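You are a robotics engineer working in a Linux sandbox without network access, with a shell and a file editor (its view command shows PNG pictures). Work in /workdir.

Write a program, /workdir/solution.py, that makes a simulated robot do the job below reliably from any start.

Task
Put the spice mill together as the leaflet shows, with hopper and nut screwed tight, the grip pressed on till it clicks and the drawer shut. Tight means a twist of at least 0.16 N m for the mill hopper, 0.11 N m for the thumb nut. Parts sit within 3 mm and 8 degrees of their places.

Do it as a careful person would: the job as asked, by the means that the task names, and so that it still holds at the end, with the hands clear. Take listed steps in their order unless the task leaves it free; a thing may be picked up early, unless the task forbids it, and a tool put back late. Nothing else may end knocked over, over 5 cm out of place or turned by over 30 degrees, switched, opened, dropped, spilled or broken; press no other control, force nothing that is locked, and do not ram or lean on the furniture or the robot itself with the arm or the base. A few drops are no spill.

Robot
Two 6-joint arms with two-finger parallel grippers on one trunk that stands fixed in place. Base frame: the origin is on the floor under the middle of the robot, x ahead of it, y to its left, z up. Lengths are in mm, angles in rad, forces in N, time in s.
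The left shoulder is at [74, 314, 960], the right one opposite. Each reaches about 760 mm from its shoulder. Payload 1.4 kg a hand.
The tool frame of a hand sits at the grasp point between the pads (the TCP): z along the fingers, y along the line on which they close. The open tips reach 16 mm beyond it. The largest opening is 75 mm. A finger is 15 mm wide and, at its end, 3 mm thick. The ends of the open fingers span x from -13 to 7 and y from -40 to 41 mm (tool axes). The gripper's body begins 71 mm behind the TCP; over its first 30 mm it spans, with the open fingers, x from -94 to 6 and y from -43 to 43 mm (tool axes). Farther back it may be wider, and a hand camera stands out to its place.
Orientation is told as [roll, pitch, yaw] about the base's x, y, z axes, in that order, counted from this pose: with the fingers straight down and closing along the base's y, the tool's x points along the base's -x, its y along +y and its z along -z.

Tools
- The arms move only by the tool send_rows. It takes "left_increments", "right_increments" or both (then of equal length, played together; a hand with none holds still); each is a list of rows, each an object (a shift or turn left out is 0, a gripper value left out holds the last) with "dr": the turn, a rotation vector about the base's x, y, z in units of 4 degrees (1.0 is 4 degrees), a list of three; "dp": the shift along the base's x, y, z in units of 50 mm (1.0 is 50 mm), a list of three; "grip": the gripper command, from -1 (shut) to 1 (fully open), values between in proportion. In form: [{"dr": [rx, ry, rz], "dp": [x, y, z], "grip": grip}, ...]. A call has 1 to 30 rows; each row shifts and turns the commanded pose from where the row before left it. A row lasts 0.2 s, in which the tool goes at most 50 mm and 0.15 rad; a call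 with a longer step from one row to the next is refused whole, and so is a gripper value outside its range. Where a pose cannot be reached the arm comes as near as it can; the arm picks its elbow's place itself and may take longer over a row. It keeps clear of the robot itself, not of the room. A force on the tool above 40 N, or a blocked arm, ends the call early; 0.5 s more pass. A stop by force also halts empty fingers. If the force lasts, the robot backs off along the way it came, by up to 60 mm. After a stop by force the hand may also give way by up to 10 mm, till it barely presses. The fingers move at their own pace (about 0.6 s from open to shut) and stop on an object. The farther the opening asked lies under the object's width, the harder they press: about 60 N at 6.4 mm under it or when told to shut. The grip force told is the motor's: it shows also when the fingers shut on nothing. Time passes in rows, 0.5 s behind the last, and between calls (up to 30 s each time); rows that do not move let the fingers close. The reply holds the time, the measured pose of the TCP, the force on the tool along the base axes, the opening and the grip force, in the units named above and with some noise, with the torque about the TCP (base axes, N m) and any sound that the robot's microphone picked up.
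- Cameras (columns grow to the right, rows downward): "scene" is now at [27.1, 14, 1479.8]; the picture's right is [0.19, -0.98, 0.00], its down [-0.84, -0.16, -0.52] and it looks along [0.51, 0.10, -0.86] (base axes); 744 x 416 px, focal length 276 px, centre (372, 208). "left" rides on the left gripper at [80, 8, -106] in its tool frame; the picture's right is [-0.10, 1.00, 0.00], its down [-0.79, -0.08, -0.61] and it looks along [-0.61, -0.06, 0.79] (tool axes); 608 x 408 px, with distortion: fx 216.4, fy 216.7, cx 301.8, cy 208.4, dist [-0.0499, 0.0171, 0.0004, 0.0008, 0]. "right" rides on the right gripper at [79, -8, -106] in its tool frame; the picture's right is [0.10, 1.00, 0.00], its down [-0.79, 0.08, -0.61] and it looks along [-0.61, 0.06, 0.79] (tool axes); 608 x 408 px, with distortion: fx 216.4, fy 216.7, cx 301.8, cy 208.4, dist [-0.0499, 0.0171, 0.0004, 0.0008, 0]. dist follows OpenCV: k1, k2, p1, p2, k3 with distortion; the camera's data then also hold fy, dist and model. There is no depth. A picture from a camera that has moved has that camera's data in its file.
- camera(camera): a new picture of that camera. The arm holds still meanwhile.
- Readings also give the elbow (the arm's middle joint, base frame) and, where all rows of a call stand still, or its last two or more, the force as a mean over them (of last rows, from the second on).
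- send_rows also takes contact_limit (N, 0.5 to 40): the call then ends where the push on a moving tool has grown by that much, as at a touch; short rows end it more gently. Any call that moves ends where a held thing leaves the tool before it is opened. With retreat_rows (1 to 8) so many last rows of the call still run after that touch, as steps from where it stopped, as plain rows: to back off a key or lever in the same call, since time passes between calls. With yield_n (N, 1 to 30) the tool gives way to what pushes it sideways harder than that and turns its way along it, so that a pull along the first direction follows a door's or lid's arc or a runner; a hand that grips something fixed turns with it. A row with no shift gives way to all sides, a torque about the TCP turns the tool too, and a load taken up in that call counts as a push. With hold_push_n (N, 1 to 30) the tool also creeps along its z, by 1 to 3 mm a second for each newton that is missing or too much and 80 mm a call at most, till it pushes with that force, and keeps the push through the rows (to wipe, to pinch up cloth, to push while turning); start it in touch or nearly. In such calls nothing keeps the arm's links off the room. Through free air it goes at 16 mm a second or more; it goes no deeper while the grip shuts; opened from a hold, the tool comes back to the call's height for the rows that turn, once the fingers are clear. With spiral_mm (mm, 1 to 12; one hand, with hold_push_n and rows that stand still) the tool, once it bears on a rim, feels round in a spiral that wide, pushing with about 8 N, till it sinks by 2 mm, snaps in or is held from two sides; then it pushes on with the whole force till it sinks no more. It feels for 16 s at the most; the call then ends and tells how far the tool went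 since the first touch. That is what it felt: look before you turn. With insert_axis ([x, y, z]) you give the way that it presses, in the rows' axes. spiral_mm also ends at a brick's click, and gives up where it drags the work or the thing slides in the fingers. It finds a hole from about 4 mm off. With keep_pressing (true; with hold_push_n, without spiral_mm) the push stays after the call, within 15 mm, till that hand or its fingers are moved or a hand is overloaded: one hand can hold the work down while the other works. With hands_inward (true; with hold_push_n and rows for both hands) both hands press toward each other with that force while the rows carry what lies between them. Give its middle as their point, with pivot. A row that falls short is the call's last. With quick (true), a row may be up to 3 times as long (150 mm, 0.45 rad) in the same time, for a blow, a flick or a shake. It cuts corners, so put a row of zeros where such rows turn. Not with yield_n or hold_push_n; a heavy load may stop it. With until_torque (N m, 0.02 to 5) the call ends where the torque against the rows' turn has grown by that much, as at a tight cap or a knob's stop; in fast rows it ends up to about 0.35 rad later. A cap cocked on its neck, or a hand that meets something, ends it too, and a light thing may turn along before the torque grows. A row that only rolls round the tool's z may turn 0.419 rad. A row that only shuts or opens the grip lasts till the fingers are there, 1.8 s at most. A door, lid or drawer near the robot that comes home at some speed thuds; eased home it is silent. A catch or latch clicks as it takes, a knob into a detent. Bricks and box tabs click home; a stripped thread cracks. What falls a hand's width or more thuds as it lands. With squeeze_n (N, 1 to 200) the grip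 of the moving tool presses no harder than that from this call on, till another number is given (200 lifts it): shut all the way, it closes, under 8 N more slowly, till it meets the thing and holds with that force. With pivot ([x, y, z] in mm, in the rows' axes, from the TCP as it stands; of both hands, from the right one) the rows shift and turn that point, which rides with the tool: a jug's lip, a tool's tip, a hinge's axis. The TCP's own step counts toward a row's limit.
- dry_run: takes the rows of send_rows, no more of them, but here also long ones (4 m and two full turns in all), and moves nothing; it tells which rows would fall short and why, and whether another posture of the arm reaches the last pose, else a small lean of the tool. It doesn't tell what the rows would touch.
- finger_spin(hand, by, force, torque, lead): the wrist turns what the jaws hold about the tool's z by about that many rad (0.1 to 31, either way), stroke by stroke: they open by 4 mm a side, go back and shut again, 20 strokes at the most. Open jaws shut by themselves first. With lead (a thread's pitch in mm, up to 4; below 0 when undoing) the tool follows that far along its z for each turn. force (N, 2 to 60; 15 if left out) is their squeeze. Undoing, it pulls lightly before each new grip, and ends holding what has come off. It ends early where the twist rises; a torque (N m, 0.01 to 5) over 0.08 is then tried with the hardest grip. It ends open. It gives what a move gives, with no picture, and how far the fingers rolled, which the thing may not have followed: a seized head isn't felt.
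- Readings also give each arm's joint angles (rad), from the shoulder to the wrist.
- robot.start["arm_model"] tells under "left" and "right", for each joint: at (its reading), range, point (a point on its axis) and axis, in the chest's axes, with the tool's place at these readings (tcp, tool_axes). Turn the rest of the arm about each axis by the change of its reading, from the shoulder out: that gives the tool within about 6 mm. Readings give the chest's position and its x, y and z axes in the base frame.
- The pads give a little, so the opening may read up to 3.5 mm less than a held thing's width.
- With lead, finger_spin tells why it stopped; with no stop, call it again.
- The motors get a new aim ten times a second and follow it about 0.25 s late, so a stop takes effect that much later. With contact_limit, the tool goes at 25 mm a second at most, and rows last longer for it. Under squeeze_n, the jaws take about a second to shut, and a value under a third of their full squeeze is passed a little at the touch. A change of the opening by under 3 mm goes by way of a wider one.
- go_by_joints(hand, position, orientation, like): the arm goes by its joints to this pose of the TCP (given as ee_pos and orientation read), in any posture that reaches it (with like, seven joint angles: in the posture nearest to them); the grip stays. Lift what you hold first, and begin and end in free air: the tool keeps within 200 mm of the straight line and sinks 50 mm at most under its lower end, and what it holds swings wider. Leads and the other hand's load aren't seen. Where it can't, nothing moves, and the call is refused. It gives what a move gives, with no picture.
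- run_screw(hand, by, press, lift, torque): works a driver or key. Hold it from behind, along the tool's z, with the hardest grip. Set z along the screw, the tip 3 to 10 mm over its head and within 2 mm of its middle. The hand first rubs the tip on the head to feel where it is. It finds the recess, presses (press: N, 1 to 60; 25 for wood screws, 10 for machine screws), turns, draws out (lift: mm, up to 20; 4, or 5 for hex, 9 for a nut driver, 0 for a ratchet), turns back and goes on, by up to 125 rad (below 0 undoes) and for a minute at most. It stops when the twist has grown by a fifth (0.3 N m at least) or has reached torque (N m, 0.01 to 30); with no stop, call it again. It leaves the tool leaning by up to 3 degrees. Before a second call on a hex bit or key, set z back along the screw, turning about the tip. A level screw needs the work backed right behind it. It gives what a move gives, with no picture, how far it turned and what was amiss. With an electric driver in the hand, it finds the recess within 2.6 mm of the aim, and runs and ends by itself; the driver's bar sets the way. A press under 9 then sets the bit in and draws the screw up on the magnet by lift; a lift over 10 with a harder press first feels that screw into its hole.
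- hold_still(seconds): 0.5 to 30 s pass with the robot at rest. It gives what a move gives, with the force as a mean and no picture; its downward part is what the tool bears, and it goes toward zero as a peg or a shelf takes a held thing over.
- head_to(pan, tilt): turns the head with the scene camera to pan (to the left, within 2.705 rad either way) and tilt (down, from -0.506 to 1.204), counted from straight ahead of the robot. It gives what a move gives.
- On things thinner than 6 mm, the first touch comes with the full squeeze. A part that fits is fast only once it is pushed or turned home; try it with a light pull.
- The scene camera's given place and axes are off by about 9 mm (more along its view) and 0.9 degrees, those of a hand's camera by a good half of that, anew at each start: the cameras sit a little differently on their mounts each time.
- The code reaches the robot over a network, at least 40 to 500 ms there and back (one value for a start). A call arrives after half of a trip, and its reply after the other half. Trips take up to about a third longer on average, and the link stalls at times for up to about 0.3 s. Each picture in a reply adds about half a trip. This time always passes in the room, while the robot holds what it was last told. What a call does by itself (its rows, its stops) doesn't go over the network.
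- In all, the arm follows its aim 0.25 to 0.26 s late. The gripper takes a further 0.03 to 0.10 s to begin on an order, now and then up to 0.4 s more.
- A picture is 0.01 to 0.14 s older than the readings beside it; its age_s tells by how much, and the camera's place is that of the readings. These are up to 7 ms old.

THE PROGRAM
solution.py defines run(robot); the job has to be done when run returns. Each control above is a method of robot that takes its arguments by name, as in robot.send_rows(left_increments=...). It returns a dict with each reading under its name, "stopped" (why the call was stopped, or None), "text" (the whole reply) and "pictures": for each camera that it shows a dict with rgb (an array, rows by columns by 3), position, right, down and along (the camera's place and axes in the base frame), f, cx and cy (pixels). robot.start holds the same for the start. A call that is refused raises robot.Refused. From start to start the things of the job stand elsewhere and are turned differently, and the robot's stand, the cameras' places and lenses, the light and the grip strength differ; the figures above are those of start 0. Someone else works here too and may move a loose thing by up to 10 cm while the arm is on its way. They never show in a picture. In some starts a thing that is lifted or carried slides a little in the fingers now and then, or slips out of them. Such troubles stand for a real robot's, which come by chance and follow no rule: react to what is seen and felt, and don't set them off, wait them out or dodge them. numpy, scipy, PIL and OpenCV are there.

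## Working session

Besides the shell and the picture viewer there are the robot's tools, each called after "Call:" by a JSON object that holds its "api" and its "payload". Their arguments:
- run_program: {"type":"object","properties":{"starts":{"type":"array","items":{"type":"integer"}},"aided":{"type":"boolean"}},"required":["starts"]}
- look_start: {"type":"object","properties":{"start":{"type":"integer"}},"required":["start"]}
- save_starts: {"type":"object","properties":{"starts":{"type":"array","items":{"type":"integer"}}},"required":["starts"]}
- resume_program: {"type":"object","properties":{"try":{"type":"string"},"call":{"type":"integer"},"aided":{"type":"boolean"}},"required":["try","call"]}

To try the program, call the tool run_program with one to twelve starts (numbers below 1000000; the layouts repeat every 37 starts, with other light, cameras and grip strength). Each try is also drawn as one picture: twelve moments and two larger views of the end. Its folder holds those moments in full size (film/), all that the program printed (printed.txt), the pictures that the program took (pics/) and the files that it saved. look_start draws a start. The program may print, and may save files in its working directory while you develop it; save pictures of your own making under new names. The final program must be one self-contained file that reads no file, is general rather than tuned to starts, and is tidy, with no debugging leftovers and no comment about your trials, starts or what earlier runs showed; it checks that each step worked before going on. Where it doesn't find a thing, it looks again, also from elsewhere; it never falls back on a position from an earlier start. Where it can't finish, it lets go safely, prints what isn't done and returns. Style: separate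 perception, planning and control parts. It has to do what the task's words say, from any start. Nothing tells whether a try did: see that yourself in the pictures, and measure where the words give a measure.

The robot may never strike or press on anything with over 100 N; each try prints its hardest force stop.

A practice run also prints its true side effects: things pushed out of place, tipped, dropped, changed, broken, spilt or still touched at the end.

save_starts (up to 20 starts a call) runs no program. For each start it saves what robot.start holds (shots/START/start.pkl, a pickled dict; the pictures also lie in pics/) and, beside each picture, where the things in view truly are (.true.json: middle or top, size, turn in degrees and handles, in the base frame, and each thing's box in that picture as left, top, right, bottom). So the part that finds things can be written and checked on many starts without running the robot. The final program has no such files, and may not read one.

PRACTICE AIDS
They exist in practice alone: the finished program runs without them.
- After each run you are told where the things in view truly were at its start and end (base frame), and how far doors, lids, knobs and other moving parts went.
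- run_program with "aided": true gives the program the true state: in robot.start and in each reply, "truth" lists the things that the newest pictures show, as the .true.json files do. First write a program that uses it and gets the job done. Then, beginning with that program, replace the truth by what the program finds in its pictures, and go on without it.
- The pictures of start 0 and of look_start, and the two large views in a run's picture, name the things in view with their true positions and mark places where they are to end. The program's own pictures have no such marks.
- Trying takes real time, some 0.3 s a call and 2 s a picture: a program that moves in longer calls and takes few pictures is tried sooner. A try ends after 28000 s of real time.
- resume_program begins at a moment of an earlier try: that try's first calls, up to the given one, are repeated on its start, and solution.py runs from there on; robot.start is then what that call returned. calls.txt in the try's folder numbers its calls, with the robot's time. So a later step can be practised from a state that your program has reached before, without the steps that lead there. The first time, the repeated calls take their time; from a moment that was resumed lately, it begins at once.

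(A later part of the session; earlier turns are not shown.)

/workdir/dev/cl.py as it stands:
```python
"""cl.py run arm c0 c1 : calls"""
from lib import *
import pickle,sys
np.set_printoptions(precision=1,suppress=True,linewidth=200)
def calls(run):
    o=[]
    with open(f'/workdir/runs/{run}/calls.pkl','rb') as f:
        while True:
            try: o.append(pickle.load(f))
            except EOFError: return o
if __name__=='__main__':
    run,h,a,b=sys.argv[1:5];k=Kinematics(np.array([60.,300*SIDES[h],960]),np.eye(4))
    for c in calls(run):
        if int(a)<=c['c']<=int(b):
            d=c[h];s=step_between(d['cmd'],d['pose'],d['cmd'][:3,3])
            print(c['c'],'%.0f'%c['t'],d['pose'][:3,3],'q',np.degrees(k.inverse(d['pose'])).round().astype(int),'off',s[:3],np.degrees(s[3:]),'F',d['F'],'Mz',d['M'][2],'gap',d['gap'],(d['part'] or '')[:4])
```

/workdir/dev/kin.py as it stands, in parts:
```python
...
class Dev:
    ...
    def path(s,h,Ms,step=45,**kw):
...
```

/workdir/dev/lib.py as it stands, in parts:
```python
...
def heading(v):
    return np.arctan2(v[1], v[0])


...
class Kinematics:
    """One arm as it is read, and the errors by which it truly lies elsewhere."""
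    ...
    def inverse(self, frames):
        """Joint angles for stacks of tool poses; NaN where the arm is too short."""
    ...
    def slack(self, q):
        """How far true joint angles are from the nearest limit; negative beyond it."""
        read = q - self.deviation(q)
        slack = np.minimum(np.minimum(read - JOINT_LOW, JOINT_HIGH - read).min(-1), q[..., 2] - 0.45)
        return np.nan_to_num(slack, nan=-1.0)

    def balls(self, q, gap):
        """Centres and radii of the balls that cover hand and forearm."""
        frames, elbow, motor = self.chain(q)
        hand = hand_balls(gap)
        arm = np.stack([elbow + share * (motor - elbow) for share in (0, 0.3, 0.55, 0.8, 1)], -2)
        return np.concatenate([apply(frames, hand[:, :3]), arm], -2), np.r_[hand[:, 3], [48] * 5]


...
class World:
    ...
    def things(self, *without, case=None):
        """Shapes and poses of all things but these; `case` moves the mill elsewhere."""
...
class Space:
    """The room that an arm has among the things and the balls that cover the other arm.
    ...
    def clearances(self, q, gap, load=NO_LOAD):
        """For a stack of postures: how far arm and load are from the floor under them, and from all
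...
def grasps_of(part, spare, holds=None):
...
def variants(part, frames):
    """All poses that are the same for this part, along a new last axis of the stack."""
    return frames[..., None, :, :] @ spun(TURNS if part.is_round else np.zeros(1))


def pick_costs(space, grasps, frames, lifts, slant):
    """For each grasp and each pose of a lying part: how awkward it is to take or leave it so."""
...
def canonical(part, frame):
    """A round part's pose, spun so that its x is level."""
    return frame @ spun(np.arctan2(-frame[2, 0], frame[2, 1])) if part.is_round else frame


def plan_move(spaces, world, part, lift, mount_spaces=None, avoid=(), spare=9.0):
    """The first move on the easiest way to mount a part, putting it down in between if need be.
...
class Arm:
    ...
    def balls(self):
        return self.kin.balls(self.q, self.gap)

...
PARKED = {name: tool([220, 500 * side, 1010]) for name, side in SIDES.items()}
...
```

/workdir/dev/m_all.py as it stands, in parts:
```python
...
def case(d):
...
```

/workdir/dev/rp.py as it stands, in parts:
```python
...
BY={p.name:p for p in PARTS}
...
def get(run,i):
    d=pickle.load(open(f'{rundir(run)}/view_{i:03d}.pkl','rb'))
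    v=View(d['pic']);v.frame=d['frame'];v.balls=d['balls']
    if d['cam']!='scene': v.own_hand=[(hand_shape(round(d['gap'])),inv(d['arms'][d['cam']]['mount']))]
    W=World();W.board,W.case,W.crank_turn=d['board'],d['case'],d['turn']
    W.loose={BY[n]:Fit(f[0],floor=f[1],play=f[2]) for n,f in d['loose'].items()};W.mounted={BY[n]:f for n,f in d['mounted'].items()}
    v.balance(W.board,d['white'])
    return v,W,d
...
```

```bash
cd /workdir; sed -n 240,250p runs/036_start265/calls.txt | cut -c1-900; cat src/p5_control.py
```

```text
240 545.8 s send_rows
241 547.0 s send_rows
242 548.5 s send_rows
243 550.3 s send_rows
244 552.1 s send_rows
245 557.0 s send_rows
246 559.5 s send_rows
247 560.6 s send_rows
248 562.4 s send_rows
249 562.9 s camera
250 564.5 s send_rows


# ======================================================================================
# Control
# ======================================================================================

SIDES = {"left": 1, "right": -1}
SHOULDER_PLACE = np.array([60, 300, 0])
SQUEEZE = 55


class Setback(Exception):
    """A step went wrong, and can be tried again after a new look."""


class Impasse(Exception):
    """The job can't be carried on."""


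class Arm:
    """Moves one arm to true poses, making up for the sag and friction of its joints."""
    FRICTION = np.radians([0.12, 0.27, 0.25, 0.22, 0.18, 0.2])
    MOST_SAG = np.radians([0.8, 1.5, 2.5, 1.6, 1.0, 1.0])
    MOST_LAG = 40.0
    STIFFNESS = np.array([80, 80, 80, 10, 10, 10])

    def __init__(self, body, name):
        self.body, self.name = body, name
        start = body.robot.start
        base = np.array(start["chest position"]) + SHOULDER_PLACE * [1, SIDES[name], 1]
        self.command = self.read_pose
        self.kin = Kinematics(base, inv(self.command) @ camera_frame(start["pictures"][name]))
        self.sag = self.bare_sag = self.trend = np.zeros(6)
        self.part = self.grasp = self.width = None

    def reading(self, key):
        return self.body.readings[f"{self.name}_{key}"]

    @property
    def read_pose(self):
        return pose(self.reading("ee_pos"),
                    Rotation.from_euler("xyz", self.reading("orientation")).as_matrix() @ DOWN)

    @property
    def pose(self):
        return self.kin.true_pose(self.read_pose)

    @property
    def q(self):
        return self.kin.inverse(self.pose)

    @property
    def aimed_q(self):
        return self.kin.inverse(self.kin.true_pose(self.command))

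    @property
    def gap(self):
        return self.reading("finger_gap")

    @property
    def twist(self):
        """The torque about the vertical that resists a clockwise turn."""
        return self.reading("torque")[2]

    @property
    def held_pose(self):
        return self.pose @ inv(self.grasp)

    def balls(self):
        return self.kin.balls(self.q, self.gap)

    def load(self):
        return NO_LOAD if self.part is None else apply(inv(self.grasp), self.part.shape.skin(15))

    def send(self, rows, **options):
        """Plays rows; gives the reason if the robot stopped early, which resets both arms' commands."""
        for first in range(0, len(rows), 30):
            reply = self.body.robot.send_rows(**{f"{self.name}_increments": rows[first:first + 30]},
                                              **options)
            self.body.take(reply)
            if reply["stopped"]:
                for arm in self.body.arms.values():
                    arm.command = arm.read_pose
                return reply["stopped"]
            if any("out of reach" in key for key in reply):
                wanted, self.command = self.command, self.kin.aim_for(self.kin.forward(self.q + self.sag))
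                spy.log("FELL SHORT by %.1f" % norm((wanted - self.command)[:3, 3]))  #dev
                return "it fell short" if norm((wanted - self.command)[:3, 3]) > 10 else None
        return None

    def rows_through(self, postures, pace):
        """The rows that take the command through a run of postures, at most `pace` mm in each."""
        rows, targets = [], [self.kin.aim_for(self.kin.forward(q)) for q in postures]
        if not np.isfinite(targets).all():
            raise Setback("a pose is out of reach")
        for q, target in zip(postures, targets):
            self.trend = np.clip(self.trend + (q - self.aimed_q) / self.FRICTION / 1.4, -1, 1)
            step = step_between(self.command, target, self.command[:3, 3])
            count = int(max(norm(step[:3]) / pace, norm(step[3:]) / 0.145)) + 1
            rows += [{"dp": (step[:3] / 50 / count).tolist(),
                      "dr": (np.degrees(step[3:]) / 4 / count).tolist()}] * count
            self.command = target
        return rows

    def follow(self, postures, pace=35, finish=(), most_lag=MOST_LAG, **options):
        """Commands a run of postures.  A stop that was not asked for is a setback."""
        stopped = self.send(self.rows_through(postures, pace) + list(finish), **options)
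        if stopped and "the held thing left" in stopped and not (self.part and self.name + " hand" in stopped):
            reached = norm((np.array(postures) - self.q) * JOINT_LEVERS, axis=1).argmin()
            return self.follow(postures[reached:], pace, finish, most_lag, **options)
        if self.part and self.gap < self.width / 2:
            name, self.part, self.sag = self.part.name, None, self.bare_sag
            raise Setback(f"the {name} slipped out of the fingers")
        if stopped and not ("until_torque" in options and "torque" in stopped):
            raise Setback(f"the {self.name} arm stopped: {stopped}")
        if norm((self.read_pose - self.command)[:3, 3]) > most_lag:
            self.follow([self.q])
            raise Setback(f"the {self.name} arm is held up")
        return stopped

    def swing_to(self, goal):
        """Moves all joints evenly to a posture."""
        start = self.aimed_q
        count = int(max(norm((goal - start) * JOINT_LEVERS) / 36, abs(goal - start).max() / 0.11)) + 1
        self.follow(np.linspace(start, goal, count + 1)[1:], 45)
        self.learn_sag()

    def learn_sag(self, gain=0.5):
        """Notes how far the joints trail their command; holds only while the tool is free."""
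        trailing = self.aimed_q - self.q - self.FRICTION * self.trend
        self.sag = np.clip(self.sag + gain * (trailing - self.sag), -self.MOST_SAG, self.MOST_SAG)

    def glide(self, *frames, pace=14, **options):
        """Takes the tool through poses on straight lines, leading each joint by its friction."""
        postures, here, way = [], self.q, self.trend
        for goal in self.kin.inverse(np.array(frames)):
            moving = abs(goal - here) * JOINT_LEVERS > 0.35
            here, way = goal, np.where(moving, np.sign(goal - here), way)
            postures.append(goal + self.sag + self.FRICTION * way)
        return self.follow(postures, pace, **options)

    def settle(self, frame, within=1.0):
        """Brings the tool onto a pose in free air; its height counts for less."""
        for _ in range(3):
            self.glide(frame)
            if norm((self.pose - frame)[:3, 3]) > 14:
                self.relax()
                raise Setback(f"something is in the {self.name} hand's way")
            self.learn_sag()
            if norm((self.pose - frame)[:3, 3] * [1, 1, 0.4]) < within:
                break

    def press(self, force):
        """Winds the soft joints up so that the tool pushes straight down on what it rests on."""
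        levers = self.pose[2, 3] - self.kin.forward(self.q + 1e-3 * np.eye(6))[:, 2, 3]
        self.follow([self.q + self.sag + force * levers / self.STIFFNESS], 8, most_lag=np.inf)

    def relax(self, *finish):
        """Stops pushing on whatever the tool touches."""
        self.follow([self.q + self.sag], finish=finish)

    @staticmethod
    def grip_row(gap):
        return {"grip": float(np.clip(gap / 37.5 - 1, -1, 1))}

    def open(self, gap):
        if abs(gap - self.gap) > 1.5:
            self.send([self.grip_row(gap)])

    def close_on(self, part, grasp, width):
        """Shuts the fingers on a part, and checks that they meet something of its width."""
        self.send([self.grip_row(0)], squeeze_n=SQUEEZE)
        if not width - 3.5 < self.gap < width + 2.5:
            raise Setback(f"the fingers shut to {self.gap} mm on the {part.name}")
        self.part, self.grasp, self.width, self.bare_sag = part, grasp, width, self.sag

    def release(self, spare=7.0):
        """Stops pressing on the held part, and opens the fingers this far off it."""
        self.part, self.sag = None, self.bare_sag
        self.relax({}, self.grip_row(self.width + 2 * spare))


class Screwing:
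    """Turns the part in a hand clockwise about an upright line, stroke by stroke.  The hand's
    angle counts from the pose `start`, and keeps between `low` and `high`.  `aside` is how far
    the part has been felt to lie toward one finger when the hand is a quarter turn round."""
    FAST, SLOW, PRESS, CLEARANCE, FEEL = 0.14, 0.05, 4.0, 1.5, 0.12

    def __init__(self, arm, start, centre, low, high, progress):
        self.arm, self.part, self.thread, self.progress = arm, arm.part, arm.part.thread, progress
        self.start, self.centre, self.low, self.high = start, centre, low, high
        self.angle, self.aside, self.before, self.on_ramp = 0.0, 0.0, progress[arm.part], False
        arm.sag = arm.bare_sag

    @property
    def turned(self):
        return self.progress[self.part]

    def poses(self, angles, press, turning=True):
        turned = self.turned + turning * (self.angle - angles)
        sunk = (np.minimum(turned, self.thread.angle) - min(self.before, self.thread.angle)) / self.thread.angle
        frames = revolved(self.start, angles, self.centre) @ pose(self.aside * np.sin(angles)[:, None] * Y)
        return shifted(frames, -(sunk * self.thread.length + press)[:, None] * Z)

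    def advance(self, angles, press, **options):
        stopped = self.arm.glide(*self.poses(np.array(angles), press), pace=40, **options)
        angle = angles[-1]
        if stopped:
            angle = rotvec(self.arm.pose @ inv(self.start))[2]
        self.progress[self.part] += self.angle - angle
        self.angle = angle
        return stopped

    def stroke(self):
        """Turns as far as the hand can, and feels its way where the twist rises; True once tight."""
        while self.angle > self.low + 0.02:
            if self.on_ramp:
                if self.tighten():
                    return True
                continue
            fast = self.thread.angle - 1.5 - self.turned
            end, pace = (max(self.low, self.angle - fast), self.FAST) if fast > 0.2 else (self.low, self.SLOW)
            angles = np.linspace(self.angle, end, int((self.angle - end) / pace) + 2)[1:]
            self.on_ramp = bool(self.advance(angles, self.PRESS, until_torque=self.FEEL))
            spy.log("  stroke %.2f h %.1f M %.2f %s" % (self.turned / 2 / np.pi, (self.arm.pose - self.start)[2, 3], self.arm.twist, "STOP" * self.on_ramp), 1 if self.on_ramp else 2)  #dev
        return False

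    def tighten(self):
        """Goes on in small steps for as long as the part resists; True once it is tight."""
        twists = []
        while self.on_ramp and self.angle > self.low + 0.02:
            self.advance([self.angle - self.thread.step], 2.0)
            twists.append(self.arm.twist)
            spy.log("  tighten %.2f lag %.1f" % (self.arm.twist, np.degrees(rotvec(self.arm.pose @ inv(revolved(self.start, self.angle, self.centre)))[2])), 2)  #dev
            if twists[-1] > self.thread.twist and (twists[-1] > 1.4 * self.thread.twist or self.holds_twist()):
                spy.log("TIGHT %.2f turns %s" % (self.turned / 2 / np.pi, twists))  #dev
                return True
            self.on_ramp = len(twists) < 3 or np.mean(twists[-3:]) > 0.075
        spy.log("  felt %s" % twists)  #dev
        return False

    def holds_twist(self):
        """A single reading is noisy, so a high one is checked by more of them."""
        twists = []
        for _ in range(2):
            self.arm.send([{}])
            twists.append(self.arm.twist)
        spy.log("  holds %s" % twists, 2)  #dev
        return np.mean(twists) > self.thread.twist - 0.02

    def take_back(self):
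        """Lets go, goes back to the start of a stroke, and takes hold again."""
        arm = self.arm
        arm.release(6.5)
        angles = np.linspace(self.angle, self.high, int((self.high - self.angle) / self.FAST) + 2)[1:]
        frames = self.poses(angles, -self.CLEARANCE, turning=False)
        arm.glide(*frames, pace=40)
        arm.learn_sag(0.3)
        if norm((arm.pose - frames[-1])[:2, 3]) > 4.5:
            arm.glide(frames[-1])
        for _ in range(2):
            too_low = (frames[-1] - arm.pose)[2, 3]
            if abs(too_low) > 2.5:
                arm.glide(shifted(arm.pose, too_low * Z))
                arm.learn_sag(0.3)
        self.angle = self.high
        before = (inv(frames[-1]) @ arm.pose)[1, 3]  #dev
        arm.close_on(self.part, arm.grasp, arm.width)
        felt = (inv(frames[-1]) @ arm.pose)[1, 3]
        self.aside = np.clip(self.aside + 0.6 * felt * np.sin(self.high), -6, 6)
        spy.log("  regrip %.1f > %.1f aside %.1f dz %.1f" % (before, felt, self.aside, (arm.pose - frames[-1])[2, 3]), 2)  #dev

    def run(self):
        """Tells whether the part got tight within a few turns more than its thread has.  Unless
        that is felt just where the thread ends, it has to be felt again with a new hold."""
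        felt = 0
        while self.turned < max(self.before, self.thread.angle) + 6 * np.pi:
            if self.stroke():
                felt, late = felt + 1, self.turned - self.thread.angle
                if felt > 2 * (late < -0.6) + (late > 0.6):
                    return True
            self.take_back()
        return False


class Body:
    """The robot: its arms, its cameras and its latest readings."""

    def __init__(self, robot):
        self.robot, self.readings, self.clicked = robot, robot.start, False
        self.arms = {name: Arm(self, name) for name in SIDES}
        self.calibration, self.whites = None, {}

    def take(self, reply):
        self.readings = reply
        self.clicked |= "snap" in str(reply.get("heard"))
        spy.reply(self, reply)  #dev

    def other(self, arm):
        return next(other for other in self.arms.values() if other is not arm)

    def turn_head(self, pan, tilt):
        self.take(self.robot.head_to(pan=pan, tilt=tilt))

    def look(self, camera):
        """A new picture, placed by the calibration and with the robot's own parts marked."""
        reply = self.robot.camera(camera=camera)
        spy.picture(self, camera, reply)  #dev
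        view = View(reply["pictures"][camera])
        return self.place(view, camera) if self.calibration else view

    def place(self, view, camera):
        view.frame, view.balls = self.calibration.camera(camera, view.given), np.zeros((0, 4))
        for name, arm in self.arms.items():
            if name == camera:
                view.own_hand = [(hand_shape(round(arm.gap)), inv(arm.kin.mount))]
            else:
                centres, radii = arm.balls()
                margin = np.clip(0.15 * norm(centres - arm.pose[:3, 3], axis=1), 6, 15)
                view.balls = np.vstack([view.balls, np.c_[apply(inv(view.frame), centres), radii + margin]])
        view.balance(self.calibration.places["board"], self.whites.get(camera))
        self.whites[camera] = view.white
        spy.view(self, camera, view)  #dev
        return view
```

```bash
cd /workdir/dev; python3 rp.py ../v/a.png 3 600 full 036_start265:41,42,43,44,45,48
```

```text
(no output)
```

View /workdir/v/a.png

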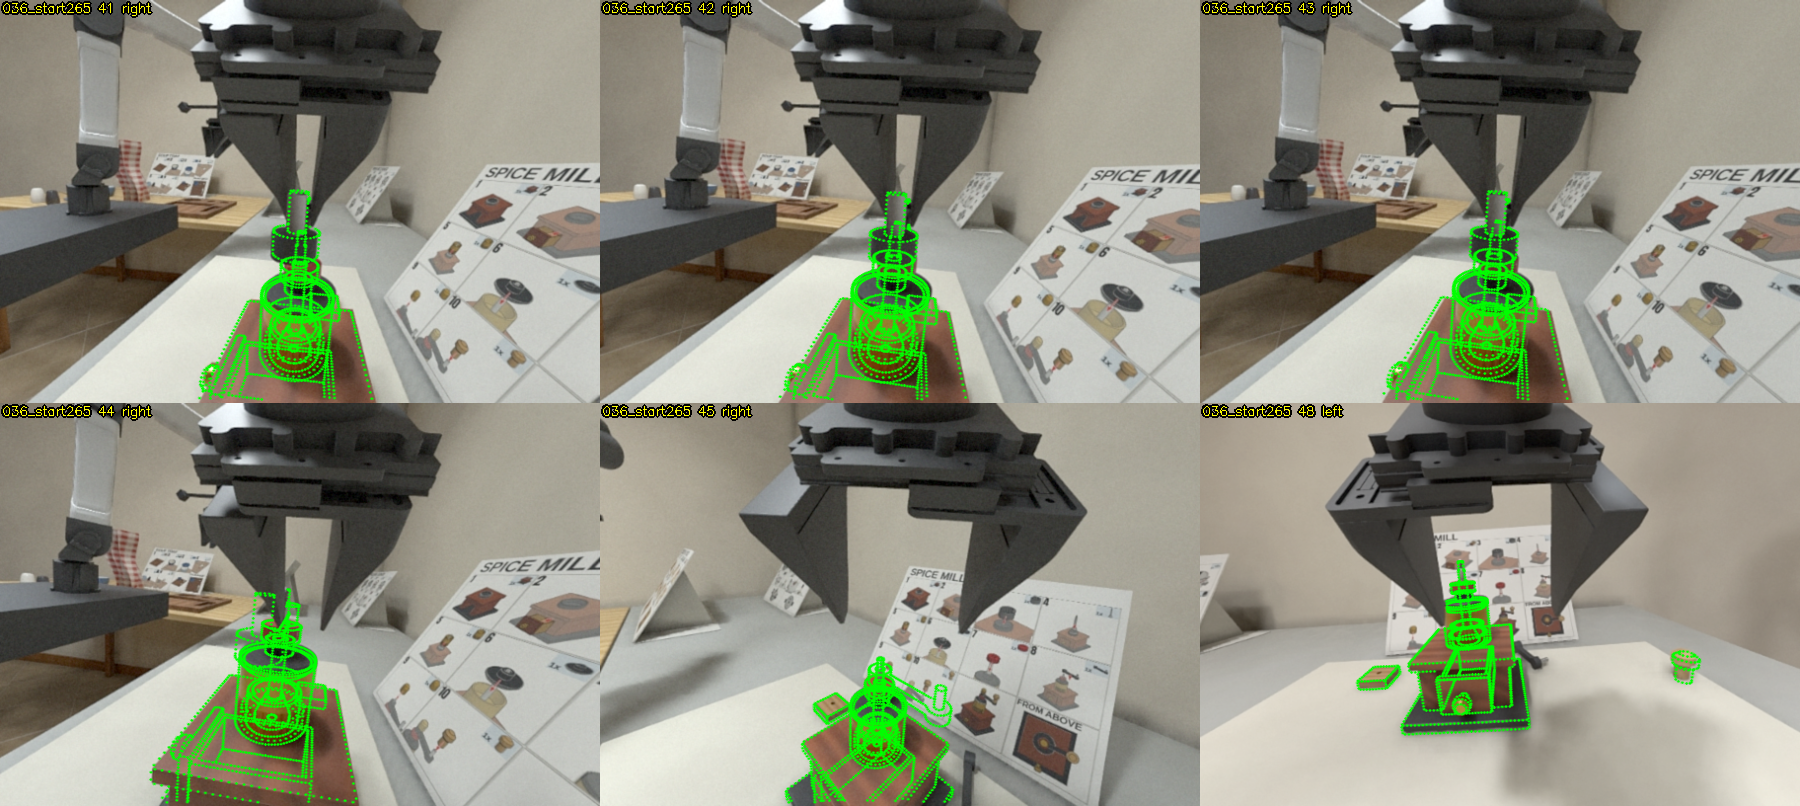

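```bash
cd /workdir/dev; cat > /tmp/q.py <<'E'
import sys;sys.path.insert(0,'/workdir/dev')
from cl import *
k=Kinematics(np.array([60.,-300,960]),np.eye(4))
for c in calls('036_start265'):
    if 229<=c['c']<=250:
        d=c['right'];print(c['c'],'cmd',d['cmd'][:3,3],np.degrees(k.inverse(d['cmd'])),'cmd-read',np.degrees(k.inverse(d['cmd'])-k.inverse(d['pose'])),d['F'],d['M'])
from rp import *
v,W,d=get('036_start265',43);print(np.degrees(d['arms']['right']['errors'][:7]),d['arms']['right']['errors'][7:])
E
python3 /tmp/q.py
```

```text
230 cmd [505.9  54.3 972.7] [30.7 48.8 45.  53.6 38.5 50. ] cmd-read [ 0.   0.2 -0.1  0.   0.6  0.4] [2.3, 1.1, -0.1] [-0.05, 0.01, -0.01]
231 cmd [505.7  53.9 971.2] [30.7 48.8 45.2 53.7 38.5 50. ] cmd-read [ 0.2  0.2 -0.4  0.2  0.5  0.4] [3.4, 1.5, 0.9] [-0.02, 0.02, -0.01]
232 cmd [506.4  53.9 961.2] [30.7 47.7 49.5 49.9 38.1 49.9] cmd-read [ 0.1  0.   0.6  0.2 -0.3  0.4] [2.5, 1.3, 2.9] [0.04, 0.07, 0.0]
234 cmd [507.7  56.8 974.6] [30.8 48.2 46.2 51.8 38.6 49.9] cmd-read [ 0.  -0.2 -0.1 -0.2  0.2 -0.1] [-3.3, -1.0, -1.2] [0.05, -0.05, -0.02]
235 cmd [505.6  49.7 974.2] [30.3 47.4 47.1 52.7 38.3 49.1] cmd-read [-0.1 -0.8  0.   0.1 -0.  -0.1] [3.7, 3.1, 0.2] [0.0, 0.01, 0.03]
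236 cmd [507.5  50.1 976.3] [30.3 47.2 47.2 52.  38.1 49.1] cmd-read [-0.1 -0.5 -0.5  0.4 -0.   0.1] [1.2, 0.4, 0.5] [0.01, 0.02, 0.01]
237 cmd [507.7  50.2 962. ] [30.3 46.8 51.3 48.6 38.2 49.2] cmd-read [-0.2 -0.5  1.6 -0.9 -0.2 -0. ] [3.4, 2.2, 2.6] [0.0, 0.05, -0.03]
239 cmd [509.   51.9 976. ] [30.3 47.5 47.1 51.6 38.4 49.3] cmd-read [-0.2 -0.7  1.2 -1.   0.  -0. ] [1.3, 0.0, 0.4] [-0.01, -0.03, 0.0]
240 cmd [508.5  46.3 976.1] [30.  47.1 47.3 52.5 37.9 49.4] cmd-read [-0.2 -1.   0.2 -0.3  0.2  0.2] [1.6, 0.5, -0.5] [-0.03, -0.02, 0.01]
241 cmd [508.1  46.9 978.4] [29.9 46.7 47.7 52.1 38.4 49.5] cmd-read [-0.2 -0.5 -0.4 -0.1  0.4  0.3] [2.5, 0.6, -0.1] [-0.01, 0.01, -0.04]
242 cmd [509.1  47.3 963.2] [29.9 46.4 51.7 48.4 38.4 49.5] cmd-read [-0.2 -0.8 -0.1 -0.1  0.3  0.3] [0.6, 0.9, -0.1] [0.03, 0.02, 0.05]
243 cmd [509.8  47.6 942.6] [29.9 46.3 56.7 43.7 38.3 49.6] cmd-read [ 0.1  0.1  1.4 -1.3 -1.4  0.4] [1.2, -0.5, 6.2] [0.05, 0.06, 0.05]
244 cmd [513.8  47.4 949.4] [29.1 56.4 35.2 62.2 41.8 60.2] cmd-read [ 0.1  1.3  1.3  1.9 -0.9  0. ] [-5.4, -1.8, 0.6] [0.09, 0.03, 0.0]
245 cmd [482.1  62.9 958.3] [40.9 28.8 86.6 12.5 -1.4 -3.2] cmd-read [ 0.6 -0.8  0.2  0.1  0.4 -0.4] [4.2, 2.7, 0.2] [-0.02, 0.03, 0.0]
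246 cmd [509.7  47.6 943.9] [29.9 46.8 55.3 45.  38.4 49.6] cmd-read [-0.   0.1 -0.6  2.5  0.9  0.2] [-2.6, -1.4, -2.2] [0.03, -0.06, -0.08]
247 cmd [506.5  48.7 936.8] [30.2 46.8 56.7 44.1 38.4 49.2] cmd-read [ 0.  -0.   0.1  2.4  0.9 -0.1] [2.9, 2.4, 1.0] [0.02, -0.02, -0.07]
248 cmd [516.9  51.  941.7] [30.  46.8 56.5 41.6 37.8 49.4] cmd-read [ 0.  -0.4  0.7 -0.3  0.3 -0.1] [-0.2, -0.2, 0.5] [0.0, 0.02, 0.03]
250 cmd [519.4  49.3 976.3] [29.8 48.3 45.9 50.8 37.6 49.6] cmd-read [ 0.1  0.2  0.3  0.2  0.1 -0.1] [-5.5, -2.5, -2.3] [0.02, -0.09, -0.03]
[-0.64  0.8   0.09  4.75  0.13  1.62  0.3 ] [17.25  1.67  3.08]
```

```bash
cd /workdir/dev; cat t_plan.py; cat ed.py; cat > t_noplan.py <<'E'
from rp import *
import sys
def spaces(W,d,*wo):
    ks={}
    for h,a in d['arms'].items():
        k=Kinematics(a['base'],a['given']);k.mount,k.errors=a['mount'],a['errors'];ks[h]=k
    o={'left':'right','right':'left'}
    return {h:Space(k,W.board,W.things(*wo),ks[o[h]].balls(ks[o[h]].inverse(PARKED[o[h]]),75)) for h,k in ks.items()}
if __name__=='__main__':
  for a in sys.argv[1:]:
    run,i,name=a.split(':');v,W,d=get(run,int(i));p=BY[name]
    print(a,'case',W.case[:3,3],'board',W.board[:3,3],'part',W.loose[p].frame[:3,3],'z',W.loose[p].frame[:3,2],'x',W.loose[p].frame[:3,0])
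    S=spaces(W,d,p)
    for spare in (9,4.5):
        G=grasps_of(p,spare);st=variants(p,canonical(p,W.loose[p].frame))
        for h,s in S.items():
            c=pick_costs(s,G,st,(0,15,45),0.75);print(spare,h,'picks',np.isfinite(c).sum(),'of',c.size,c.min())
        m=plan_move(S,W,p,45,S,spare=spare);print(m and (m.arm,m.mounts,m.cost,m.grasp.hold.point))
E
python3 t_noplan.py 036_start265:49:crank "036_start262:48:thumb nut"; grep -v '^[23]' ../runs/036_start285/log.txt | tail -12 | cut -c3-200
```

```text
from data import *
import json,sys
from m_fing import mount
def layout(s):
    T={}
    for c in ['scene','left','right']:
        for t in json.load(open(f'/workdir/shots/{s}/pics/000_{c}.true.json'))['things']: T[t['name']]=t
    W=World();sp=T['burr spindle']['centre'];W.board=pose([sp[0]-90,sp[1]-160,752]);c=T['spice mill case']
    W.case=pose(np.r_[c['centre'][:2],752],about(2,np.radians(c['yaw'])))@pose([0,5,0])
    for n,p in NAMES.items():
        t=T[n];R=about(2,np.radians(t['yaw']));c=np.array(t['centre']);a=np.radians(t['tilt'])
        if t['tilt']>70: R=R@about(0,a)
        elif a: R=rot(a*np.cross(Z,board_edge(W.board,c)[1]))@R
        F=pose(c-R@p.shape.middle,R)
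        if not a: F[2,3]=t['foot_top_z'][0]
        W.loose[p]=Fit(F)
    return W
K={h:Kinematics(np.array([60.,300*s,960]),mount(h)) for h,s in(('left',1),('right',-1))}
PARK={h:K[h].inverse(tool([220,500*s,1010])) for h,s in(('left',1),('right',-1))}
OTHER={'left':'right','right':'left'}
def spaces(W,*wo): return {h:Space(K[h],W.board,W.things(*wo),K[OTHER[h]].balls(PARK[OTHER[h]],75)) for h in K}
def desc(m):
    T=m.start@m.grasp.frame
    return '%s%s(p%.0f>%.0f c%.1f)'%(m.arm[0].upper(),'' if m.mounts else '*',np.degrees(np.arctan2(-T[2,0],-T[2,2])),np.degrees(m.grasp.pitch),m.cost)
def routes(W,p,m):
    S=spaces(W)[m.arm];k=K[m.arm];a=k.inverse(shifted(m.start,HOVER*Z)@m.grasp.frame)
    r=S.route(PARK[m.arm],a,m.grasp.gap);S=spaces(W,p)[m.arm]
    b=k.inverse(shifted(m.end,(p.entry+30 if m.mounts and p is not drawer else HOVER)*Z)@m.grasp.frame)
    r2=S.route(a,b,m.grasp.hold.width,apply(inv(m.grasp.frame),p.shape.skin(15)))
    return ''.join('X' if x is None else str(len(x)) for x in(r,r2))
if __name__=='__main__':
  L=range(37) if len(sys.argv)<3 else map(int,sys.argv[2:])
  for s in list(L)[int(sys.argv[1])::2]:
    W=layout(s);o='%2d'%s;t=time.time()
    for p in PARTS[1:]:
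        if W.in_lane(p.shape,W.loose[p].frame):
            m=plan_move(spaces(W,p),W,p,HOVER) or plan_move(spaces(W,p),W,p,HOVER,spare=4.5);o+=' aside:'+p.name[:3]+(desc(m) if m else '!!!')
            if m: W.loose[p]=Fit(m.end)
    for p in PARTS:
        o+=' '+p.name[:3]+':';S=spaces(W,p);G=S
        if p is crank: W.crank_turn=plan_crank_turn(S,W);o+='<%.0f>'%np.degrees(W.crank_turn)
        if p is nut:
            room,h,F,sp=plan_steadying(S,W.case@W.mounted[crank]);o+='[%s %.0f]'%(h,room);G={h:sp} if h else S
        for k in range(4):
            m=plan_move(S,W,p,HOVER,G)
            if not m: m=plan_move(S,W,p,HOVER,G,spare=4.5);o+='n'
            if not m: o+='!!!';break
            o+=desc(m)+routes(W,p,m)
            if m.mounts: break
            F=m.end
            if abs(angle_between(F[:3,2],Z)-SIDE-0.2)<0.01: F=canonical(p,F);F=F@pose(rotation=about(0,-0.2*np.sign(F[2,1])))
            W.loose[p]=Fit(F)
        del W.loose[p];W.mounted[p]=W.seat(p)
        if p is drawer:
            S=spaces(W,p);way=drawer_way(W.case,1)@m.grasp.frame;fr=np.isfinite(S[m.arm].costs(way,75));out=88-(24,36,50)[int(fr[7])+int(fr[7:].all())];o+=' out%d'%out
            for k in range(3):
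                h,g,out=plan_shutting(S,W.case,out)
                if h is None: o+=' shut!!!';break
                o+=' %s(g%.0f s%.0f p%.0f)>%.0f'%(h[0],g.gap,np.degrees(heading(-g.frame[:3,0])),np.degrees(g.pitch),out)
                if not out: break
            o+=' push'
            if os.environ.get('DR'): break
    print(o if '!' in o or 'X' in o or '<0>' not in o or len(sys.argv)>2 else o[:o.index('push')],'%.0fs'%(time.time()-t),flush=True)
P1,P2,P3,P4,P5,P6=['/workdir/src/'+n for n in('p1_math.py','p2_models.py','p3_perception.py','p4_planning.py','p5_control.py','p6_job.py')]
def sub(path,a,b,count=1):
    s=open(path).read()
    assert a in s,(path,a[:60])
    open(path,'w').write(s.replace(a,b,count))
def cut(path,start,end,new):
    s=open(path).read();i=s.index(start);j=s.index(end,i) if end else len(s)
    open(path,'w').write(s[:i]+new+s[j:])
036_start265:49:crank case [510.79  68.04 752.  ] board [458.95  67.74 752.  ] part [622.67   6.44 763.35] z [ 0.41 -0.91  0.03] x [-0.91 -0.41 -0.02]
9 left picks 0 of 192 inf
9 right picks 0 of 192 inf
None
4.5 left picks 0 of 135 inf
4.5 right picks 0 of 135 inf
None
036_start262:48:thumb nut case [413.52 102.03 752.  ] board [363.12 101.52 752.  ] part [ 404.39 -217.68  741.43] z [0. 0. 1.] x [ 1. -0. -0.]
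9 left picks 0 of 576 inf
9 right picks 0 of 576 inf
None
4.5 left picks 0 of 576 inf
4.5 right picks 0 of 576 inf
None
 930s c447 #76 find grip 0.46 (0.45) at [165. 578. 760.] tilt 0 |true err [-223.4  417.7  -87.4] tilt 0
 934s c449 #77 find grip 0.41 (0.49) at [168. 580. 752.] tilt 78 |true err [-220.2  419.2  -94.7] tilt 0
 938s c451 #78 find grip 0.61 (0.58) at [ 495. -124.  765.] tilt 79 |true err [ 107.  -284.3  -82.3] tilt 0
 938s c451 #78 MOVE grip left mount hold (0, 0, 29) pitch 34>-45 gap 46 cost 2.4 to [440.  69. 916.]
 948s c455 #79 close grip 0.01 (0.18) at [ 500. -127.  765.] tilt 80 |true err [ 112.  -287.2  -81.7] tilt 0
 961s c460 #81 find grip 0.16 (0.40) at [496.  91. 765.] tilt 78 |true err [107.8 -70.  -82. ] tilt 0
 964s c462 #82 find grip 0.62 (0.60) at [319. 471. 772.] tilt 0 |true err [-68.9 310.5 -74.5] tilt 0
 964s c462 #82 MOVE grip left mount hold (0, 0, 29) pitch 30>30 gap 46 cost 0.3 to [440.  69. 916.]
 974s c465 #83 close grip 0.01 (0.15) at [319. 471. 771.] tilt 0 |true err [-69.7 310.5 -75.5] tilt 0
 983s c470 #85 find grip 0.40 (0.43) at [175. 569. 760.] tilt 0 |true err [-213.5  408.2  -87.4] tilt 0
 986s c472 #86 find grip 0.58 (0.48) at [174. 465. 759.] tilt 0 |true err [-214.8  304.3  -87.7] tilt 0
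 994s c474 #86 END cpu 113 rss 329
```

```bash
cd /workdir/dev; cat > t_why.py <<'E'
from t_noplan import *
run,i,name=sys.argv[1].split(':');v,W,d=get(run,int(i));p=BY[name]
S=spaces(W,d,p);st=variants(p,canonical(p,W.loose[p].frame))
print('case yaw',np.degrees(heading(W.case[:3,0])))
for h,s in S.items():
  rows=[]
  for g in grasps_of(p,4.5):
    T=st@g.frame;pitch=np.arctan2(-T[:,2,0],-T[:,2,2]);ok=(pitch>-1)&(pitch<1.4)&(abs(T[:,2,1])<0.9)
    if not ok.any(): continue
    q=s.kin.inverse(T[ok]);sl=s.kin.slack(q);r=sl>-0.05
    if not r.any(): continue
    fl,fr=s.clearances(q[r],g.gap)
    for a in zip(pitch[ok][r],T[ok][r][:,2,1],sl[r],fl,fr): rows.append((min(a[3]+0.5,a[4]-1,(a[2]-0.04)*50),g.hold.point,np.round(a,2)))
  rows.sort(key=lambda r:-r[0])
  print(h);[print('  ',r[1:]) for r in rows[:6]]
E
python3 t_why.py 036_start265:49:crank; grep -v '^[23]' ../runs/036_start285/log.txt | grep -A25 INJECT | cut -c3-200; cat ../runs/036_start285/printed.txt
```

```text
case yaw -89.96870032153815
left
right
 822s c385 #54 INJECTED DROP at [-53.  23. 225.]
 822s c385 #54 SETBACK injected drop of the grip
 834s c390 #56 mill 0.78 [ 1.  -0.8  2.5] [-0.19  0.07 -0.28]
 834s c390 #56 on mill? grip 0.14 [-0.7  0.9 16.6]
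 838s c393 #57 find grip 0.61 (0.58) at [ 328. -349.  759.] tilt 0 |true err [ -60.7 -509.3  -88. ] tilt 0
 838s c393 #57 MOVE grip right mount hold (0, 0, 29) pitch 45>45 gap 46 cost 0.7 to [440.  69. 916.]
 849s c399 #58 close grip 0.03 (0.10) at [ 325. -355.  759.] tilt 0 |true err [ -63.1 -515.3  -87.7] tilt 0
 859s c405 #60 find grip NONE
 862s c407 #61 find grip 0.69 (0.70) at [495. 591. 758.] tilt 0 |true err [106.7 430.9 -89.5] tilt 0
 862s c407 #61 MOVE grip left mount hold (0, 0, 29) pitch 30>30 gap 46 cost 0.3 to [440.  69. 916.]
 870s c411 #62 close grip 0.01 (0.16) at [498. 594. 760.] tilt 0 |true err [109.5 433.  -87. ] tilt 0
 879s c416 #64 find grip NONE
 881s c418 #65 find grip NONE
 884s c420 #66 find grip 0.61 (0.54) at [174. 641. 760.] tilt 0 |true err [-213.9  480.1  -87.2] tilt 0
 884s c420 #66 MOVE grip left mount hold (0, 0, 29) pitch 30>30 gap 46 cost 0.3 to [440.  69. 916.]
 890s c424 #67 close grip 0.11 (0.20) at [175. 643. 760.] tilt 0 |true err [-213.3  482.7  -87.2] tilt 0
 890s c424 #67 RIVAL grip 0.56 (0.55) at [150. 578. 752.] tilt 79 |true err [-237.9  417.8  -94.8] tilt 0
 895s c427 #68 GONE grip
 900s c430 #69 find grip NONE
 902s c432 #70 find grip NONE
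 906s c434 #71 find grip 0.35 (0.40) at [170. 639. 753.] tilt 76 |true err [-218.6  478.3  -93.6] tilt 0
 910s c436 #72 find grip 0.62 (0.57) at [173. 644. 760.] tilt 0 |true err [-215.4  483.7  -87.5] tilt 0
 910s c436 #72 MOVE grip left mount hold (0, 0, 29) pitch 30>30 gap 46 cost 0.3 to [440.  69. 916.]
 918s c440 #73 close grip 0.10 (0.21) at [171. 646. 760.] tilt 0 |true err [-216.9  485.2  -87.4] tilt 0
 918s c440 #73 RIVAL grip 0.61 (0.54) at [133. 583. 762.] tilt 0 |true err [-254.8  422.7  -84.7] tilt 0
 923s c442 #74 GONE grip
Trying again: injected drop of the grip.
Not finished: no way to bring the grip to the mill. Not done: grip.
```

```bash
cd /workdir/dev; grep -v '^[23]' ../runs/036_start262/log.txt | grep -i -B1 -A1 'nut' | cut -c3-200 | head -40; python3 rp.py ../v/a.png 2 900 full 036_start262:45,46,47,48
```

```text
  99s c44 #15 find collar 0.82 (0.83) at [253. 225. 757.] tilt 0 |true err [-2.   1.8  0.3] tilt 0
  99s c44 #15 find thumb nut 0.79 (0.85) at [ 401. -221.  762.] tilt 0 |true err [ 1.9 -3.3  0.4] tilt 0
  99s c44 #15 find grip 0.81 (0.68) at [251. -31. 772.] tilt 0 |true err [-1.5 -1.4  1.5] tilt 0

 487s c245 #43 crank seen 0.54 (0.71) turn -6.7 pin [ 69.5  -8.  151. ] |true -7
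 494s c248 #44 MOVE thumb nut left mount hold (0, 0, 10) pitch 45>45 gap 41 cost 2.1 to [414. 102. 922.]
 504s c252 #45 close thumb nut 0.61 (0.58) at [ 405. -230.  764.] tilt 0 |true err [  5.7 -12.5   1.5] tilt 0
 504s c252 #45 RIVAL thumb nut 0.70 (0.67) at [ 418. -243.  764.] tilt 0 |true err [ 18.9 -25.    1.7] tilt 0
 512s c255 #46 GONE thumb nut
 517s c258 #47 find thumb nut 0.79 (0.78) at [ 404. -218.  752.] tilt 0 |true err [ 4.9  0.3 -9.9] tilt 0
 517s c258 #47 MOVE grip left ASIDE hold (0, 0, 29) pitch 30>30 gap 46 cost 3.1 to [273. -19. 752.]

 773s c411 #73 held 0.72 [-0.4 -0.3  0.2] [ 0.1 -0.3  0. ]; wide 0.72 [-0.5 -0.3  0.2] [ 0.1 -0.4  0. ] |true err [-0.5 -0.8  2.1] tilt 0 own tilt 0.3
 778s c415 #73 SETBACK the thumb nut doesn't get to the mill
 786s c419 #74 MOVE grip right ASIDE hold (0, 0, 29) pitch 30>30 gap 46 cost 3.1 to [363. -18. 752.]

1075s c596 #103 held 0.74 [-1.3 -0.1 -0.4] [0.1 0.1 0. ]; wide 0.74 [-1.2 -0.2 -0.4] [ 0.2  0.3 -2.2] |true err [-0.6 -0.5  1.8] tilt 0 own tilt 0.3
1081s c600 #103 SETBACK the thumb nut doesn't get to the mill
1088s c604 #104 MOVE grip left ASIDE hold (0, 0, 29) pitch 30>30 gap 46 cost 5.5 to [363. -58. 752.]

1379s c770 #133 held 0.81 [-0.6 -1.4  0.5] [-0.7 -0.3 -0. ]; wide 0.81 [-0.3 -1.6  0.4] [-0.9 -0.4  2.2] |true err [ 0.6 -6.7  5.4] tilt 1 own tilt 1.0
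1385s c774 #133 SETBACK the thumb nut doesn't get to the mill
1394s c779 #134 MOVE grip right ASIDE hold (0, 0, 29) pitch 45>45 gap 46 cost 4.7 to [318. -59. 752.]
```

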